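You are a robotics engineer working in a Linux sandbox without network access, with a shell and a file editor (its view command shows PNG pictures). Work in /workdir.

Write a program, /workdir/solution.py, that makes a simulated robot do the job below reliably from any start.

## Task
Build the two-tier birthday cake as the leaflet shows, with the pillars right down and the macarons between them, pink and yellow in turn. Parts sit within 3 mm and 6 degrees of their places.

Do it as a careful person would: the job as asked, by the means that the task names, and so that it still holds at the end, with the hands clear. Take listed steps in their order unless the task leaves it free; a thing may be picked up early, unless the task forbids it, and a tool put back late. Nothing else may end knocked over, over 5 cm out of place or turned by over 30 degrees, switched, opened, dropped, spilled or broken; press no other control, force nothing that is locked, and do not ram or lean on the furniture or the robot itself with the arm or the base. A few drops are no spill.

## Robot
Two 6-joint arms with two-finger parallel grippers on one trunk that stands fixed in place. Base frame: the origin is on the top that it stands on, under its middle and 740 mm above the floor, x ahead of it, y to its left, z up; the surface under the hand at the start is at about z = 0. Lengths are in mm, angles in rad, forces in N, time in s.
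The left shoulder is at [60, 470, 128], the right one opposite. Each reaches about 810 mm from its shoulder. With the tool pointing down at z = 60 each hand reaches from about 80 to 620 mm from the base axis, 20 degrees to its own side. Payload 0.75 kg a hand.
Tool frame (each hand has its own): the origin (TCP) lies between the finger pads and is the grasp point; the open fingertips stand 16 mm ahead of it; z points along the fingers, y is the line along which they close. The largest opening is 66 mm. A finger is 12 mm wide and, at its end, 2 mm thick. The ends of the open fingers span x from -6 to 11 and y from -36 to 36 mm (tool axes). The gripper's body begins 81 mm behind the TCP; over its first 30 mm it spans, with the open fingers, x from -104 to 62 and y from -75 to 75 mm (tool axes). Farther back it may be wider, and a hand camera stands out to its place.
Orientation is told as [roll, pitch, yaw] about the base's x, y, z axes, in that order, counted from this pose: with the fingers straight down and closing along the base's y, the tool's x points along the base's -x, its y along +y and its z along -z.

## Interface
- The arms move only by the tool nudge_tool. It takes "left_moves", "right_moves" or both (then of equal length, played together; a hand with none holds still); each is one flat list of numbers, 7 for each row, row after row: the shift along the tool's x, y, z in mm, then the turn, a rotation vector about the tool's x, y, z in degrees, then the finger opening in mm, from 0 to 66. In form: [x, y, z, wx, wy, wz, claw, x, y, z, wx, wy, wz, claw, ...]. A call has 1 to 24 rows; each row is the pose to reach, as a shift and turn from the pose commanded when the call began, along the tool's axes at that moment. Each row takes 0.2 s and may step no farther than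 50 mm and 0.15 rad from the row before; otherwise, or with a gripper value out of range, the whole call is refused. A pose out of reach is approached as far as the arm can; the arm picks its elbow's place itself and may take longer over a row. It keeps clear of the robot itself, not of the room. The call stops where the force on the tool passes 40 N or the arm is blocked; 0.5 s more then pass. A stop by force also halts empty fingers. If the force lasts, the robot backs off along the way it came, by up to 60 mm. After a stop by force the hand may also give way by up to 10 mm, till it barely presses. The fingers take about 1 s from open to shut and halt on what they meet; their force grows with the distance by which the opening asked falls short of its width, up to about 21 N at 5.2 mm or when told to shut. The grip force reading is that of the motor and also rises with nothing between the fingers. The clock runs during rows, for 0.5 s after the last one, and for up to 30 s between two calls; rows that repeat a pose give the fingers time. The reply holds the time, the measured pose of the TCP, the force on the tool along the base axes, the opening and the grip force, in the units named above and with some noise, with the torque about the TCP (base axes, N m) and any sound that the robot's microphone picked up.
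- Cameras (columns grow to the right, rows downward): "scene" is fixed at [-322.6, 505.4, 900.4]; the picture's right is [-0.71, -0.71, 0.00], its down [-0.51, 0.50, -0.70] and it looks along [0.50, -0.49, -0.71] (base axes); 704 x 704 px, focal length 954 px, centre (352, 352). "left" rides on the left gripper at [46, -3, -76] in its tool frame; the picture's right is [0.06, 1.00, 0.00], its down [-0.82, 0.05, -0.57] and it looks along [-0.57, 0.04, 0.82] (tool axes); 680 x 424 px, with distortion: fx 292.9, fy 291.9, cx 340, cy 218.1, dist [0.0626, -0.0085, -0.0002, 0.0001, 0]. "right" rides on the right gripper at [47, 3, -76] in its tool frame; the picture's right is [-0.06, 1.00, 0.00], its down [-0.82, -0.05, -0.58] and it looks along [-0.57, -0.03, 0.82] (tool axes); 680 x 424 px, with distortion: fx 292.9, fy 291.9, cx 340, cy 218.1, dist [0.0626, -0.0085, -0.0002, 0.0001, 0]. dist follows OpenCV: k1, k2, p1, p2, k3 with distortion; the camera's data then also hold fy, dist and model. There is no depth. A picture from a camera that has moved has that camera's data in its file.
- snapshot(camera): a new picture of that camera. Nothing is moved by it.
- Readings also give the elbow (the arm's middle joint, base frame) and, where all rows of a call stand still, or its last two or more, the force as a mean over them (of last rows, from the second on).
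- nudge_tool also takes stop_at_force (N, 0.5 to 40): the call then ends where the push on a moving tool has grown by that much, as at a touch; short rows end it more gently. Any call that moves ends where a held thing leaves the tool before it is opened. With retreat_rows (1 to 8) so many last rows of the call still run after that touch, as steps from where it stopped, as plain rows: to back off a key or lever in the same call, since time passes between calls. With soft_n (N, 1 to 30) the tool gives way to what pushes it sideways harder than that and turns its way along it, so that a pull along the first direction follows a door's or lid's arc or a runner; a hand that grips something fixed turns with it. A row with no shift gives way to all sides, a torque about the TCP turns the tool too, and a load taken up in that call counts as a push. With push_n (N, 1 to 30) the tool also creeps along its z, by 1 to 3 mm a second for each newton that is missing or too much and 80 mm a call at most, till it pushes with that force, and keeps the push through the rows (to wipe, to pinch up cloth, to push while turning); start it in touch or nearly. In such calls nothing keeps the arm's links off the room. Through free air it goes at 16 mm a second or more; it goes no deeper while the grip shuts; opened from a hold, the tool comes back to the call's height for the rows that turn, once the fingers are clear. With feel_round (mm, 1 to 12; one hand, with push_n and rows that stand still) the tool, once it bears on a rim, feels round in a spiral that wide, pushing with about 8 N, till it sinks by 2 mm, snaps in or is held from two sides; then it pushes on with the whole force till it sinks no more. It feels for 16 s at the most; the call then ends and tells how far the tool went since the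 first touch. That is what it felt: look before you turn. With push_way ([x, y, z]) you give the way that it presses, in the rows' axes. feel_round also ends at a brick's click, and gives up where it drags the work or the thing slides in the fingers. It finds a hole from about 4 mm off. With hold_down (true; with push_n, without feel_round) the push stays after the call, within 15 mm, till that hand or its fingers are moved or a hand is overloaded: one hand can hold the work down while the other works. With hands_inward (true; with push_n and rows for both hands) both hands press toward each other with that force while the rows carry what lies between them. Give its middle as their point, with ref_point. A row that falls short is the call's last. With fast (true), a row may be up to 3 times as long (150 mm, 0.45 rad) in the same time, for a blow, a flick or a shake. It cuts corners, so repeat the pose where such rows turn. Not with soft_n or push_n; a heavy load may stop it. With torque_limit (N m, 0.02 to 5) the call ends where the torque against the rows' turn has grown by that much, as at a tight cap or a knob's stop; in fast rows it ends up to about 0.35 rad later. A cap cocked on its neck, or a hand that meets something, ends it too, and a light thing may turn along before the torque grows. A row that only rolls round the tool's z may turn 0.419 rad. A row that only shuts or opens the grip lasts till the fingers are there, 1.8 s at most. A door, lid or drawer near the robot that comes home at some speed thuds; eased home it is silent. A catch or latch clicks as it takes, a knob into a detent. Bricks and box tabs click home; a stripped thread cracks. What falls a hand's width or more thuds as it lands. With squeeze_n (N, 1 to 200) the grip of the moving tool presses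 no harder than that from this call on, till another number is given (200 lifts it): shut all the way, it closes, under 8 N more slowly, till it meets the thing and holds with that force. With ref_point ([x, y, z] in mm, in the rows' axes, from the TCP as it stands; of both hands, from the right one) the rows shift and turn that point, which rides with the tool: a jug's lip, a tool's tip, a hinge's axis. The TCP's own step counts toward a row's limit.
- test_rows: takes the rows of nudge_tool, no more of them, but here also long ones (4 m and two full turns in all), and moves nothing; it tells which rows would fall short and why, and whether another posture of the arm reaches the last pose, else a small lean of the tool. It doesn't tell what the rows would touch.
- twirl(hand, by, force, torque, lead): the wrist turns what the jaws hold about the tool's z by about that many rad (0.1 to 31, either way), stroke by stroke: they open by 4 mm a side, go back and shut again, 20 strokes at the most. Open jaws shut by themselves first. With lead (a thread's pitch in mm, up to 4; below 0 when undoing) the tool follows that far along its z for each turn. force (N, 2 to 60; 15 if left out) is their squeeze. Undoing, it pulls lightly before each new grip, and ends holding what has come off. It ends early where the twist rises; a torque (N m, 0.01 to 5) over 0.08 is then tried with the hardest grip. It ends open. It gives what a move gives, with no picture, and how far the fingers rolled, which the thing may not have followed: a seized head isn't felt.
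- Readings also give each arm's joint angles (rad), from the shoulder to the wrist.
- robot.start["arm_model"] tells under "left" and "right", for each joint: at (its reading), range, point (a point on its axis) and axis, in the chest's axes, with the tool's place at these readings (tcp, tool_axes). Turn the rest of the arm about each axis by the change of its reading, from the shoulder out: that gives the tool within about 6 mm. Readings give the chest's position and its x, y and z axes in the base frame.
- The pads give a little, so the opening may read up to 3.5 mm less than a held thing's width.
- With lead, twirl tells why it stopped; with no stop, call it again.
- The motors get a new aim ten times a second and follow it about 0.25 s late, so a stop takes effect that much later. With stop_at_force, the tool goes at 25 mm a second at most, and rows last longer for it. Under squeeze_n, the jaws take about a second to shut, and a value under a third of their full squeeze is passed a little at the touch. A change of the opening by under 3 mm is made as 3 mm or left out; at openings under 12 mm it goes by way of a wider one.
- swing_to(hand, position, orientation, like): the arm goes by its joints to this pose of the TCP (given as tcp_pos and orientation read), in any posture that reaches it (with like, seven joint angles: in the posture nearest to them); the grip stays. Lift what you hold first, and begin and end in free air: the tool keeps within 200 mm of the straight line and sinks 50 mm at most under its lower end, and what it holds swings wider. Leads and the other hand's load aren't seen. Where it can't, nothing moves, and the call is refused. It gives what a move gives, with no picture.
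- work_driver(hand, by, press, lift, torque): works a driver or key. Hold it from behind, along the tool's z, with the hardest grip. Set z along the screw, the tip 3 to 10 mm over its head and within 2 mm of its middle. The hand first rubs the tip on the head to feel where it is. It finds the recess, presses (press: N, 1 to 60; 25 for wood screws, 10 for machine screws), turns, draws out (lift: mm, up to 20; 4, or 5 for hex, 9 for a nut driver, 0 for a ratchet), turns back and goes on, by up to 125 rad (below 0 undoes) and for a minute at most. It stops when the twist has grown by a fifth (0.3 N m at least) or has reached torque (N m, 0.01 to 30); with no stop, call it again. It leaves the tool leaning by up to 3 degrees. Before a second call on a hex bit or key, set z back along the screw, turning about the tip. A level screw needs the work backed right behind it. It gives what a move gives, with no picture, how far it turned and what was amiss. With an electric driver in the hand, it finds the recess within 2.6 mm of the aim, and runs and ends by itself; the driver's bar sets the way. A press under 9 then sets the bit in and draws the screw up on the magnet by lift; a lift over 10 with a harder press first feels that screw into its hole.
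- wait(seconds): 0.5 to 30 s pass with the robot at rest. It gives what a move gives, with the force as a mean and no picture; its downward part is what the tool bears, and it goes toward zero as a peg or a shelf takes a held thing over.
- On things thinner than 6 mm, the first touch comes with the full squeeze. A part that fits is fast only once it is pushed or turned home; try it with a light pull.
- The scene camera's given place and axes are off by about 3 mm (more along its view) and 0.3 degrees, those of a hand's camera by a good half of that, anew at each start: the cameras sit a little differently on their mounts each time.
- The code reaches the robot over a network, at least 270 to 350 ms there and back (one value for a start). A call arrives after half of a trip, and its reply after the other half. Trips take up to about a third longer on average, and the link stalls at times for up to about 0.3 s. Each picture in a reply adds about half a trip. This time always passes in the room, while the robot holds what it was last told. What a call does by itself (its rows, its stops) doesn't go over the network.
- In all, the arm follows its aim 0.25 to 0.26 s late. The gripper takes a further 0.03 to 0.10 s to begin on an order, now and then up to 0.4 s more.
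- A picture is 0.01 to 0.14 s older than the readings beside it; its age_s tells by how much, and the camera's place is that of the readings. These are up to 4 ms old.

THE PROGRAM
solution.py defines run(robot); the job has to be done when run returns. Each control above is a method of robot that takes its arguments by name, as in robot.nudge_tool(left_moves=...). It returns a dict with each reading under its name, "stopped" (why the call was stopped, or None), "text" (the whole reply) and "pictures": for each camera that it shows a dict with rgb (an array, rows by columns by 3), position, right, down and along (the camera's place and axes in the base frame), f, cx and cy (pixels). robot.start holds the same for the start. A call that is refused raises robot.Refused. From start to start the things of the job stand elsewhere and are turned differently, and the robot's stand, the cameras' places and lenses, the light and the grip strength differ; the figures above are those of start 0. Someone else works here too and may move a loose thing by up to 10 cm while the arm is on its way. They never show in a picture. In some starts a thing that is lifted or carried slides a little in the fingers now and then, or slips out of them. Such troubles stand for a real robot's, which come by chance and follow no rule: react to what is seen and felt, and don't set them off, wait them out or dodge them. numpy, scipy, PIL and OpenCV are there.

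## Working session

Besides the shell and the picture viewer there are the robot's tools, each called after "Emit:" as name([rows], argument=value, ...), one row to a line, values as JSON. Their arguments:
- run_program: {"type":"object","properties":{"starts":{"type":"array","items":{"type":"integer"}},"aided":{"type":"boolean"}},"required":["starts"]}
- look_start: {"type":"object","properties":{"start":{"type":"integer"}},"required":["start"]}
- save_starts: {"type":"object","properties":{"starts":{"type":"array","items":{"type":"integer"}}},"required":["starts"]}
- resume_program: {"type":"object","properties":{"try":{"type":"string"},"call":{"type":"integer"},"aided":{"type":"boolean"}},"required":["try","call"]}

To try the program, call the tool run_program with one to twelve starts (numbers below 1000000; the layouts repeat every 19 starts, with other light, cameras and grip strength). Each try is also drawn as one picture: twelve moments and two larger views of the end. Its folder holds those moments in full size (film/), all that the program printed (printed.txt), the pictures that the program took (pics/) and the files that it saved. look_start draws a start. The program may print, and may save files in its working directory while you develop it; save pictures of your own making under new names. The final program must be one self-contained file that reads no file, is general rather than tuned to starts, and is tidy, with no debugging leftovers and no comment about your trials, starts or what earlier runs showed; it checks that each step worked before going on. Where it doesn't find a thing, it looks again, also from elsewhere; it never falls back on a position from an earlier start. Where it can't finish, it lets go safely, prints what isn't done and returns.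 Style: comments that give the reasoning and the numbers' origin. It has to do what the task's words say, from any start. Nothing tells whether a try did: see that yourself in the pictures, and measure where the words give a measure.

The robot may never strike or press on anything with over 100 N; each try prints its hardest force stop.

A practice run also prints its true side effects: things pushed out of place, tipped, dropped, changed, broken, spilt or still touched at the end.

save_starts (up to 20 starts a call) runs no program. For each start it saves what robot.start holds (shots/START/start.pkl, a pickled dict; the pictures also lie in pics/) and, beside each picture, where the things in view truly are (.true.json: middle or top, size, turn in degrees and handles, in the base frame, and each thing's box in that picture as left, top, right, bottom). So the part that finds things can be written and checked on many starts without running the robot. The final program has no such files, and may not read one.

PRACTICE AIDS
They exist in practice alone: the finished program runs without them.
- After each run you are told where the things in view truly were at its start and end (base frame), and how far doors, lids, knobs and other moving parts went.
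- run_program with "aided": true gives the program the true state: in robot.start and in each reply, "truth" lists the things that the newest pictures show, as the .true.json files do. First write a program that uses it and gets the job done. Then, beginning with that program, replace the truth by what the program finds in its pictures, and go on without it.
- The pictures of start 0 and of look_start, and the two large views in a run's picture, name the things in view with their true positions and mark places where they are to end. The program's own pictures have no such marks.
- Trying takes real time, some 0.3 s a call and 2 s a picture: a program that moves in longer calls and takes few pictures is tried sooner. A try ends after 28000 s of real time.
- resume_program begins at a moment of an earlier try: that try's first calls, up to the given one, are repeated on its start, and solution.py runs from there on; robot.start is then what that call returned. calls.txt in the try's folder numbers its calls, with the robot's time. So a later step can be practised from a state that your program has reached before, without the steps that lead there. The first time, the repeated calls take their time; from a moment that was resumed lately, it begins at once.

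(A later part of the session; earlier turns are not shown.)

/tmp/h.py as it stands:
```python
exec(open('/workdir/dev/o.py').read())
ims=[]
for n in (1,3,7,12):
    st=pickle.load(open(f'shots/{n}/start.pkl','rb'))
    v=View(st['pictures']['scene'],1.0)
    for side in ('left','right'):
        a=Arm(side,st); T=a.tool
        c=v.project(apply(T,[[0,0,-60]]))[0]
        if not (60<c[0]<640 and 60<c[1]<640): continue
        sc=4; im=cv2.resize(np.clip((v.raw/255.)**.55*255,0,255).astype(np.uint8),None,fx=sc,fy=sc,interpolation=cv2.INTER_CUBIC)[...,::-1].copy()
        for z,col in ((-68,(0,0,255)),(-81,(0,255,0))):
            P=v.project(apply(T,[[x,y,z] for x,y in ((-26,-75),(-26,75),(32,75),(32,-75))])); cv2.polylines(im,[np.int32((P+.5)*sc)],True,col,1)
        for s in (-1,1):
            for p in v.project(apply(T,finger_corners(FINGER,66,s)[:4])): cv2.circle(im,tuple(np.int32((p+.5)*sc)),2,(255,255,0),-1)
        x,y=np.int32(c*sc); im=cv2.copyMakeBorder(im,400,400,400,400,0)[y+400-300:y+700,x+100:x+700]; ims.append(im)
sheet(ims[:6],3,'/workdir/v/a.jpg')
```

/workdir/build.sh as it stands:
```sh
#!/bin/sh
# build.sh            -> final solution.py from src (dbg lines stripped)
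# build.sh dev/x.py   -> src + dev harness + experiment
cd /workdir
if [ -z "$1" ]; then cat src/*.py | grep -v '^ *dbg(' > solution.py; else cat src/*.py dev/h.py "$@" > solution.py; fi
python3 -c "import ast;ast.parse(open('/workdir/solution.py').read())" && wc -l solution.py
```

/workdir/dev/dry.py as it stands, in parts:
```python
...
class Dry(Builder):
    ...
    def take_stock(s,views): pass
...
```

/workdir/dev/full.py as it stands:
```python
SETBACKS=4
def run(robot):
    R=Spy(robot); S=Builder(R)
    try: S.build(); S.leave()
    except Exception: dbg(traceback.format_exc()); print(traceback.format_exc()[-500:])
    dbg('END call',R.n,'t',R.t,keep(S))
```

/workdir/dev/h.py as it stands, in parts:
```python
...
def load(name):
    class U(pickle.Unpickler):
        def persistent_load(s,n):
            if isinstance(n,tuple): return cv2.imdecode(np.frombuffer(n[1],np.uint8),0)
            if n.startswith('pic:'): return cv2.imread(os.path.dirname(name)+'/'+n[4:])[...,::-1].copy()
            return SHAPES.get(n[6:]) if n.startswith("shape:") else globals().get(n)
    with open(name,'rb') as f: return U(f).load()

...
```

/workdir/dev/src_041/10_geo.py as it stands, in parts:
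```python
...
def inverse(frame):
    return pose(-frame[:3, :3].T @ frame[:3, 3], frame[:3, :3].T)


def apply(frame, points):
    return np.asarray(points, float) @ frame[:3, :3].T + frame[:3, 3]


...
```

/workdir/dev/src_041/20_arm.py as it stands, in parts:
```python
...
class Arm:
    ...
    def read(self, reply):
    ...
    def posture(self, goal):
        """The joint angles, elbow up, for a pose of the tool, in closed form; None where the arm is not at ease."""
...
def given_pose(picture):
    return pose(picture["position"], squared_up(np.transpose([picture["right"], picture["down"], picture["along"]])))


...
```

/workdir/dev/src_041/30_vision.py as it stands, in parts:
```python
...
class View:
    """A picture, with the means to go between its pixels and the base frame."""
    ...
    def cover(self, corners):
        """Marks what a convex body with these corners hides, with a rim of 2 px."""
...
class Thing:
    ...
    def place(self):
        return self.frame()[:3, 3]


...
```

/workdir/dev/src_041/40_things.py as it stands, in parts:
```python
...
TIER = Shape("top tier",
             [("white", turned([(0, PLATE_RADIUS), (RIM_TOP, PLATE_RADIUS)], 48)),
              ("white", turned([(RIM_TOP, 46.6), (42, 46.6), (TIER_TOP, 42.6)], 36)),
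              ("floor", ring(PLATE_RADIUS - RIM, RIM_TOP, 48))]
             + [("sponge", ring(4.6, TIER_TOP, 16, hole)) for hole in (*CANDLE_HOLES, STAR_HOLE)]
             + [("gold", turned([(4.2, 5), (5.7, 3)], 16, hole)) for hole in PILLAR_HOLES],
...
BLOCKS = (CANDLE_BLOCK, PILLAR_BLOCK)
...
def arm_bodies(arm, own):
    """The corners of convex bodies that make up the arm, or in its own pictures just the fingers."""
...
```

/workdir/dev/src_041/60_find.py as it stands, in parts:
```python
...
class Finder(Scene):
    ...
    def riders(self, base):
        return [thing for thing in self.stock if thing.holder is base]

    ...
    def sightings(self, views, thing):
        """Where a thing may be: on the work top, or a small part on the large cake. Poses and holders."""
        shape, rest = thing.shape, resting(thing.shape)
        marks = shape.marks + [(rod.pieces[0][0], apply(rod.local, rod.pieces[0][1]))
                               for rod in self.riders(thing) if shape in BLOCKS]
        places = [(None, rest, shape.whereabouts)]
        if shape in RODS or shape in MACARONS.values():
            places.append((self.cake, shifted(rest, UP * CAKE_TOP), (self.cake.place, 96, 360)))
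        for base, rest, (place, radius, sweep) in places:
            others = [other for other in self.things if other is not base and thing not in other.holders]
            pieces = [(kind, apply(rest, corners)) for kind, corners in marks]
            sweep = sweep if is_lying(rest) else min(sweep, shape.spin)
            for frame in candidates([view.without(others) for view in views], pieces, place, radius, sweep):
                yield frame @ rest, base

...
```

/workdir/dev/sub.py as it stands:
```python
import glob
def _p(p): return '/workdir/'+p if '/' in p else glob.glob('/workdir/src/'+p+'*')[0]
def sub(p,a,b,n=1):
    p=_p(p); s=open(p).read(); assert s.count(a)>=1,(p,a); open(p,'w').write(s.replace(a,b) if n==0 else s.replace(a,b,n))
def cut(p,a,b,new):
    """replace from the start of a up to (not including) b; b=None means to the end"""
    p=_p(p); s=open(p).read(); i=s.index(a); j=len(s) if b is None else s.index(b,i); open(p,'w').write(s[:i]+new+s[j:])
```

```bash
cd /workdir; cat src/20_arm.py
```

```text
# ------------------------------------------------------------------------------------------------
# The arms
# ------------------------------------------------------------------------------------------------

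JOINTS = [0, 1, 3, 4, 5, 6]       # of the seven angles in a reading, the third is no joint
WIDE_OPEN = 66.0
ASTRAY = 40.0                     # mm from where it should have come to; friction makes half of that at full reach
# The elbow is straight at 0.2 rad and the wrist at 0; the last of the reach is kept for sag and corrections.
LEAST_ELBOW, LEAST_WRIST = 0.5, 0.18
FOLDED_ELBOW = 2.0                # only from here on can the hand come near to its own arm

# A joint comes to rest short of its command by its friction, and beyond it by its sag (rad, the
# sag per unit of Arm.load). These are starting values; each arm learns the rest as it moves.
FRICTION = np.array([5.0, 12.0, 8.0, 3.0, 3.0, 5.0]) * 1e-3
SAG = np.array([0.0, 2.8, 3.3, 15.0, 5.0, 0.0]) * 1e-3
# A joint is left alone where its move would shift the fingers by under about a quarter of a mm.
DEAD_BAND = np.array([0.5, 0.6, 0.8, 1.5, 1.5, 4.0]) * 1e-3

# How far an arm truly is from its readings: six joint offsets (rad, largest at the wrist), the
# give of shoulder, elbow and wrist under their load, the stand of its foot in x and y (mm), and the
# seat of the camera (the given "good half" of 3 mm and 0.3 degrees). The usual values are this
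# robot's, as its cameras see it.
USUAL_CALIBRATION = np.r_[np.zeros(7), -0.0013, 0.005, np.zeros(3), -1.0, np.zeros(4)]
CALIBRATION_SPREAD = np.r_[np.radians([0.9, 0.7, 0.8, 2.0, 2.0, 3.0]), 0.001, 0.002, 0.008, 9.0, 3.5,
                           1.5, 1.5, 2.0, np.radians([0.2, 0.2, 0.2])]


class Arm:
    """Kinematics of one arm, what it truly does, and what it was last told."""

    def __init__(self, side, start):
        model = start["arm_model"][side]
        chest = pose(start["chest position"], squared_up(np.transpose(start["chest axes"])))
        self.side = side
        self.points = apply(chest, np.array(model["point"])[JOINTS])
        self.axes = np.array([unit(chest[:3, :3] @ model["axis"][j]) for j in JOINTS])
        self.zero = np.array(model["at"])[JOINTS]
        self.limits = np.array(model["range"])[JOINTS]
        self.home = chest @ pose(model["tcp"], squared_up(np.transpose(model["tool_axes"])))
        self.shoulder = self.points[1]
        self.wrist = apply(inverse(self.home), self.points[4])
        self.calibration = Unknown(USUAL_CALIBRATION, CALIBRATION_SPREAD)
        self.bias = np.zeros(6)                 # what the last picture showed beyond the calibration
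        self.opening = WIDE_OPEN
        self.held = None
        self.hold = None                        # the held part's pose in the tool's frame, and its spread
        self.gain = 1.0                         # what makes the work top grey in its camera
        self.way = np.zeros(6)                  # the way that each joint last moved
        self.learned = np.zeros((2, 6))         # what the friction model misses, down and up
        self.shunned = []                       # the tool's poses at the setbacks of the present step
        self.read(start)
        self.command = self.angles.copy()
        self.mounts = []
        self.note_mount(start["pictures"][side])

    def read(self, reply):
        side = self.side
        axes = Rotation.from_euler("xyz", reply[side + "_orientation"]).as_matrix() @ FINGERS_DOWN
        self.read_pose = pose(reply[side + "_tcp_pos"], axes)
        # The tool's pose has more digits than the joint angles, so these are taken from it.
        self.angles = self.solve(self.read_pose, np.array(reply[side + "_joint angles"])[JOINTS], self.chain)
        self.squeeze = reply[side + "_gripper_force"]
        # Around a held thing the pads give, and the fingers stand wider than they read.
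        self.gap = max(reply[side + "_opening"], self.held.shape.width + 1 if self.held else 0)
        self.read_gap = reply[side + "_opening"]

    def note_mount(self, picture):
        """The camera's given place on the hand, as the median over the pictures so far."""
        self.mounts.append(six_of(inverse(self.read_pose) @ given_pose(picture)))
        self.mount = small(np.median(self.mounts, axis=0))

    def chain(self, angles):
        """The tool's pose, and a point and the axis of each joint."""
        axes, shift = np.eye(3), np.zeros(3)
        points, lines = np.empty((6, 3)), np.empty((6, 3))
        for j in range(6):
            points[j], lines[j] = axes @ self.points[j] + shift, axes @ self.axes[j]
            step = turn(lines[j] * (angles[j] - self.zero[j]))
            axes, shift = step @ axes, step @ (shift - points[j]) + points[j]
        return pose(shift, axes) @ self.home, points, lines

    def load(self, angles):
        """Gravity's torque on each joint, about in N m, from rough masses of arm and hand."""
        tool, points, lines = self.chain(angles)
        torque = np.zeros(6)
        for middle, mass, last in (((points[1] + points[2]) / 2, 0.8, 2), ((points[2] + points[4]) / 2, 0.7, 3),
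                                   (apply(tool, [0, 0, -120]), 0.8, 6)):
            arms = middle - points[:last]
            torque[:last] += mass * (lines[:last, 1] * arms[:, 0] - lines[:last, 0] * arms[:, 1]) / 100
        return torque

    def offsets(self, angles):
        value = self.calibration.value
        return value[:6] + np.array([0, value[6], value[7], value[8], value[8], 0]) * self.load(angles)

    @property
    def stand(self):
        return np.r_[self.calibration.value[9:11], 0]

    def calibrated(self, angles):
        tool, points, lines = self.chain(angles + self.offsets(angles))
        return shifted(tool, self.stand), points + self.stand, lines

    def truly(self, angles):
        tool, points, lines = self.calibrated(angles)
        return tool @ small(self.bias), points, lines

    @property
    def tool(self):
        """Where the tool truly is."""
        return self.truly(self.angles)[0]

    @property
    def keeps_level(self):
        """The top tier only hangs in the fingers; an arm that has it must not swing about."""
        return self.held is not None and self.held.shape is TIER

    def frame(self, views=()):
        """The tool's pose as the arm's own view among these has it."""
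        own = [view for view in views if view.arm is self]
        return own[0].tool if own else self.tool

    @property
    def camera(self):
        """The camera's true pose in the tool's frame."""
        return self.mount @ small(self.calibration.value[11:])

    def solve(self, goal, seed, model=None):
        """Joint angles near the seed that bring the tool to the goal, or as near as they can."""
        angles = np.array(seed, float)
        weight = np.array([1, 1, 1, 200, 200, 200.0])
        for _ in range(30):
            tool, points, lines = (model or self.truly)(angles)
            miss = np.r_[goal[:3, 3] - tool[:3, 3], turn_of(goal[:3, :3] @ tool[:3, :3].T)] * weight
            if length(miss) < 0.02:
                break
            slope = np.vstack([np.cross(lines, tool[:3, 3] - points).T, lines.T]) * weight[:, None]
            step = np.linalg.solve(slope.T @ slope + np.eye(6), slope.T @ miss)
            angles = np.clip(angles + step * min(1, 0.4 / np.abs(step).max()), *self.limits.T)
        return angles

    def posture(self, goal):
        """The joint angles, elbow up, for a pose of the tool, in closed form; None where the arm is not at ease."""
        wrist = apply(goal, self.wrist) - self.shoulder - self.stand
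        upper, fore = self.points[2] - self.shoulder, self.points[4] - self.points[2]
        if not 150 < length(wrist) < length(upper) + length(fore) or length(wrist[:2]) < 70:
            return None
        bend = np.arccos((wrist @ wrist - upper @ upper - fore @ fore) / (2 * length(upper) * length(fore)))
        steps = np.zeros(6)
        steps[0] = angle_about(self.axes[0], upper + fore, wrist)
        steps[2] = bend - angle_about(self.axes[2], upper, fore)
        swing, elbow = turn(self.axes[0] * steps[0]), turn(self.axes[2] * steps[2])
        steps[1] = angle_about(self.axes[1], upper + elbow @ fore, swing.T @ wrist)
        rest = (swing @ turn(self.axes[1] * steps[1]) @ elbow).T @ goal[:3, :3] @ self.home[:3, :3].T
        steps[4] = np.arccos(np.clip(self.axes[3] @ rest @ self.axes[5], -1, 1)) - self.zero[4]
        pitch = turn(self.axes[4] * steps[4])
        steps[3] = angle_about(self.axes[3], pitch @ self.axes[5], rest @ self.axes[5])
        rest = (turn(self.axes[3] * steps[3]) @ pitch).T @ rest
        steps[5] = angle_about(self.axes[5], self.axes[4], rest @ self.axes[4])
        angles = wrap(self.zero + steps)
        angles -= self.offsets(angles)
        return angles if self.at_ease(angles) else None

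    def at_ease(self, angles, margin=0.12):
        """Clear of the joints' ends, and of a straight elbow or wrist, where joints swing wildly."""
        inside = (angles > self.limits[:, 0] + margin) & (angles < self.limits[:, 1] - margin)
        return inside.all() and angles[2] > LEAST_ELBOW + margin and angles[4] > LEAST_WRIST + margin

    def own_gap(self, angles):
        """The hand's way to where the robot may halt it before its own foot and upper arm; sizes from test_rows."""
        if angles[2] < FOLDED_ELBOW:
            return np.inf
        tool, points, _ = self.chain(angles)
        balls = moved(tool, np.vstack([HAND_BALLS * [1, 1, 1, 1.4], hand_balls(WIDE_OPEN)[::9]]))
        foot = outside(np.linalg.norm(balls[:, :2] - self.shoulder[:2], axis=1) - 116, balls[:, 2] - 100)
        upper_arm = cdist(balls[:, :3], np.linspace(points[1], points[2], 12)).min(axis=1) - 60
        return (np.minimum(foot, upper_arm) - balls[:, 3]).min()

    def line(self, corners, seed=None):
        """The postures along straight lines through these poses, from the seed's posture on."""
        postures = [self.angles if seed is None else seed]
        start = self.truly(postures[0])[0]
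        for end in corners:
            count = int(span(start, end) / 20) + 1
            for k in range(count):
                postures.append(self.solve(between(start, end, (k + 1) / count), postures[-1]))
            start = end
        return postures

    def paced(self, postures, step):
        """Postures along a way, the tool at most `step` mm on from each to the next, easing in and out."""
        fine = np.vstack([postures[0]] + [np.linspace(a, b, int(np.abs(b - a).max() / 0.1) + 2)[1:]
                                          for a, b in zip(postures, postures[1:])])
        tools = [self.chain(angles)[0] for angles in fine]
        legs = np.maximum([span(a, b) for a, b in zip(tools, tools[1:])], 180 * np.abs(np.diff(fine, axis=0)).max(1))
        marks = np.r_[0, np.cumsum(legs + 1e-6)]
        count = int(np.ceil(marks[-1] / step))
        speeds = np.r_[0.5, np.ones(count - 1), 0.6, 0.25] if count > 1 else np.ones(1 + (marks[-1] > 5))
        ways = np.cumsum(speeds) / speeds.sum() * marks[-1]
        return np.transpose([np.interp(ways, marks, column) for column in fine.T])

    def lead(self, angles, way):
        """How far the command has to be ahead of these angles for a joint that moves this way."""
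        learned = np.where(way > 0, self.learned[1], np.where(way < 0, self.learned[0], self.learned.mean(0)))
        return FRICTION * way - SAG * self.load(angles) + learned

    def commands(self, postures):
        """The joint commands under which the arm goes through these postures."""
        aim, way = self.angles.copy(), self.way.copy()
        # A joint that goes on the same way keeps the lead that it has now: if it stuck short of
        # its last aim, it is thereby pushed harder.
        rest = np.clip(self.command - aim - self.lead(aim, way),
                       -0.6 * FRICTION - 0.004 * (way < 0), 0.6 * FRICTION + 0.004 * (way >= 0))
        result = []
        for wanted in postures:
            step = wanted - aim
            moves = np.abs(step) > DEAD_BAND
            rest = np.where(moves & (np.sign(step) != way), 0.0, rest * np.exp(-np.abs(step) / 0.2))
            way, aim = np.where(moves, np.sign(step), way), np.where(moves, wanted, aim)
            result.append(aim + self.lead(aim, way) + rest)
        return result, way

    def learn(self, before):
        """After a free move: note how much lead the joints that did move have turned out to need."""
        miss = self.command - self.angles - self.lead(self.angles, self.way)
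        for j in np.flatnonzero(np.abs(self.angles - before) > 0.006):
            self.learned[int(self.way[j] > 0), j] += 0.3 * np.clip(miss[j], -FRICTION[j], FRICTION[j])


def given_pose(picture):
    return pose(picture["position"], squared_up(np.transpose([picture["right"], picture["down"], picture["along"]])))


def span(start, end):
    """The way between two poses in mm; a turn counts as the arc of a point 280 mm out."""
    return max(length(end[:3, 3] - start[:3, 3]), 280 * length(turn_of(inverse(start) @ end)))


class Body:
    """Both arms: turns true poses into rows, and pictures into views."""

    def __init__(self, robot):
        self.robot = robot
        self.left, self.right = self.arms = Arm("left", robot.start), Arm("right", robot.start)

    def other(self, arm):
        return self.right if arm is self.left else self.left

    def take(self, reply):
        for arm in self.arms:
            arm.read(reply)
        return reply

    def anchor(self, arm):
        """Rows count from the commanded pose, which no reading tells; a swing to the spot sets it."""
        arm.way = np.zeros(6)
        arm.command = arm.angles + arm.lead(arm.angles, arm.way)
        goal = arm.chain(arm.command)[0]
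        orientation = Rotation.from_matrix(goal[:3, :3] @ FINGERS_DOWN).as_euler("xyz")
        try:
            self.take(self.robot.swing_to(hand=arm.side, position=goal[:3, 3].tolist(), orientation=orientation.tolist(),
                                          like=np.insert(arm.angles, 2, 0.0).tolist()))
        except self.robot.Refused:
            # It refuses in touch with things. After a stop there, the robot counts from the measured pose.
            arm.command = arm.angles.copy()

    def play(self, arm, commands, **options):
        """Sends an arm's joint commands as rows. Returns whether they ran to the end."""
        rows = [arm.command]
        for command in commands:
            # A row may step 50 mm and 0.15 rad at most.
            jump = inverse(arm.chain(rows[-1])[0]) @ arm.chain(command)[0]
            parts = int(max(length(jump[:3, 3]) / 46, length(turn_of(jump)) / 0.138)) + 1
            rows += list(np.linspace(rows[-1], command, parts + 1)[1:])
        for batch in np.array_split(rows[1:], -(-len(rows[1:]) // 24)):
            shifts = [inverse(arm.chain(arm.command)[0]) @ arm.chain(row)[0] for row in batch]
            moves = [float(v) for shift in shifts for v in (*shift[:3, 3], *np.degrees(turn_of(shift)), arm.opening)]
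            reply = self.take(self.robot.nudge_tool(**{arm.side + "_moves": moves}, **options))
            arm.command = batch[-1]
            sagged = arm.chain(arm.command - arm.lead(arm.angles, np.zeros(6)))[0]
            if reply["stopped"] or "out of reach" in reply["text"] or span(arm.read_pose, sagged) > ASTRAY:
                dbg('   STOPPED', reply['stopped'], self.robot.n)
                self.anchor(arm)
                return False
        return True

    def follow(self, arm, legs, **options):
        """Takes an arm along legs of (postures, mm a row). Returns whether it ran to the end."""
        before = arm.angles
        plan, arm.way = arm.commands(np.vstack([arm.paced(*leg) for leg in legs]))
        if not self.play(arm, plan, **options):
            return False
        arm.learn(before)
        return True

    def move(self, arm, *corners, step=25.0, **options):
        """Takes the true tool along straight lines through these poses."""
        return self.follow(arm, [(arm.line(corners), step)], **options)

    def settle(self, arm, goal, point=(0, 0, 0), sideways=0.8, upright=2.0, tries=5):
        """Corrects until a point of the tool is this near to its place. Returns what is left."""
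        for attempt in range(tries + 1):
            miss = apply(goal, point) - apply(arm.tool, point)
            if attempt == tries or (length(miss[:2]) <= sideways and abs(miss[2]) <= upright):
                return miss
            self.move(arm, goal, step=12.0)

    def grip(self, arm, opening, **options):
        """Works the fingers alone. A limit on their squeeze lasts until another is given."""
        arm.opening = opening
        self.play(arm, [arm.command], **options)

    def look(self, arm, worker=None):
        """A view with the robot masked out. To the working hand, its work is nearer than the other arm."""
        picture = self.robot.snapshot(camera=arm.side)["pictures"][arm.side]
        arm.note_mount(picture)
        view = View(picture, arm)
        for body in arm_bodies(arm, True) + ([] if arm is worker else arm_bodies(self.other(arm), False)):
            view.cover(body)
        return view
```

```bash
cd /workdir; export OMP_NUM_THREADS=1 OPENBLAS_NUM_THREADS=1
python3 - <<'E'
exec(open('/workdir/dev/sub.py').read())
sub('60_','''        marks = shape.marks + [(rod.pieces[0][0], apply(rod.local, rod.pieces[0][1]))
                               for rod in self.riders(thing) if shape in BLOCKS]
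''','''        # The parts on a thing mark it too: they tell how it is turned when its holes are filled.
        marks = shape.marks + [(part.pieces[0][0], apply(part.local, part.pieces[0][1]))
                               for part in self.riders(thing) if part.shape is not TIER]
''')
E
ls runs/041_start78/pics | grep json | tr '\n' ' ' | cut -c1200-3000
cat > dev/a60.py <<'E'
exec(open('/workdir/dev/o.py').read())
d='/workdir/runs/041_start78'
def views_of(S,names):
    V=[]
    for nm in names:
        pic=json.load(open(f'{d}/pics/{nm}.json')); pic['rgb']=cv2.imread(f'{d}/pics/{nm}.png')[...,::-1].copy()
        arm=S.left if 'left' in nm else S.right
        tool=given_pose(pic)@inverse(arm.mount); a=arm.posture(tool)
        if a is None: print('no posture',nm); continue
        arm.angles=a; arm.gap=66; arm.bias=np.zeros(6)
        v=View(pic,arm)
        for b in arm_bodies(arm,True): v.cover(b)
        V.append(v)
    return V
for names in (sys.argv[1].split(','),):
    S=load(d+'/st333.pkl'); V=views_of(S,names); S.take_stock(V)
    print([ (t.shape.name,t.place.round()) for t in S.things if t.holder is S.cake or t is S.cake])
E
python3 dev/a60.py 421_left,424_left,426_left,428_left,430_left,433_right,435_right,437_right,439_right,441_right 2>&1 | head -40
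```

```text
253_right.json 255_right.json 258_right.json 259_left.json 265_right.json 266_left.json 269_right.json 270_left.json 276_right.json 278_right.json 280_right.json 284_right.json 287_right.json 291_right.json 292_left.json 294_right.json 295_left.json 298_right.json 299_left.json 303_right.json 305_right.json 307_right.json 312_right.json 315_right.json 318_right.json 319_left.json 322_right.json 323_left.json 327_right.json 328_left.json 331_left.json 333_left.json 336_right.json 338_right.json 342_right.json 344_right.json 346_right.json 350_right.json 352_right.json 355_right.json 356_left.json 358_right.json 359_left.json 363_right.json 364_left.json 367_left.json 369_left.json 372_right.json 374_right.json 380_right.json 381_left.json 383_right.json 384_left.json 392_right.json 393_left.json 399_right.json 400_left.json 404_left.json 406_left.json 408_left.json 411_left.json 413_left.json 421_left.json 424_left.json 426_left.json 428_left.json 430_left.json 433_right.json 435_right.json 437_right.json 439_right.json 441_right.json 446_left.json 448_left.json 450_left.json 452_left.json 454_left.json 457_right.json 459_right.json 461_right.json 463_right.json 465_right.json 
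no posture 426_left
      test large cake [297.95 -89.1   -0.01] -3 [0.01 0.24 0.02 0.33 0.59 0.   0.   0.   0.  ]
   cand [294.  -9.] 7 0.42
   cand [288. -48.] -23 0.17
      test large cake [293.5   -6.59  -0.  ] 12 [0.56 0.77 0.9  0.86 0.91 0.75 0.82 0.16 0.72]
      test large cake [288.23 -52.47  -0.  ] -27 [0.01 0.01 0.   0.85 0.04 0.   0.88 0.   0.  ]
      test leaflet [579.26 -13.57   0.  ] 0 [0.55]
   cand [582. -18.] 0 0.45
   cand [582. -39.] 0 0.41
   cand [582.   3.] 0 0.41
   cand [582. -60.] 0 0.40
   cand [582.  24.] 0 0.39
   cand [582. -81.] 0 0.38
      test leaflet [582.59 -15.22  -0.  ] 0 [0.85]
      test top tier [ 384.21 -383.64   50.  ] -19 [0.01]
   cand [ 381. -123.] 0 0.15
   cand [ 381. -159.] -23 0.14
   cand [ 363. -171.] -15 0.14
   cand [ 399. -147.] 23 0.12
   cand [ 360. -150.] 30 0.12
   cand [ 339. -168.] -23 0.11
      test top tier [ 383.42 -135.64   50.  ] -3 [0.1]
      test top tier [ 384.29 -146.94   50.  ] -22 [0.04]
      test top tier [ 367.   -159.11   50.  ] -15 [0.05]
      test top tier [ 384.68 -137.38   50.  ] 32 [0.13]
      test top tier [ 370.47 -135.9    50.  ] 32 [0.06]
      test top tier [ 348.17 -156.88   50.  ] -23 [0.03]
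   LOST top tier 0.1277461350691619
      test candle block [404.16 172.47   0.  ] -85 [0.79 0.73 0.71 0.7  0.66]
      test candle [398.42 252.89   4.  ] -85 [0.75]
      test candle [401.69 212.83   4.  ] -85 [0.73]
      test candle [407.82 132.49   4.  ] -85 [0.69]
      test candle [410.94  92.15   4.  ] -85 [0.72]
      test pillar block [308.4  152.99  -0.  ] -88 [0.74]
      test pillar [340.81 -35.42  12.77] 12 [0.89]
      test pillar [263.31 -51.95  12.08] 12 [0.89]
      test pillar [323.75  40.96  11.98] 12 [0.84]
      test pillar [247.35  24.47  11.86] 12 [0.88]
      test star [457.34 -20.9    8.  ] 39 [0.]
   cand [318. 300.] -75 0.33
```

```bash
cd /workdir; ./build.sh dev/full.py; rm -rf dev/src_049; cp -r src dev/src_049; wc -l solution.py; df -h /workdir | tail -1
```

```text
2301 solution.py
2301 solution.py
/dev/vda        252G   14G   68G  17% /
```

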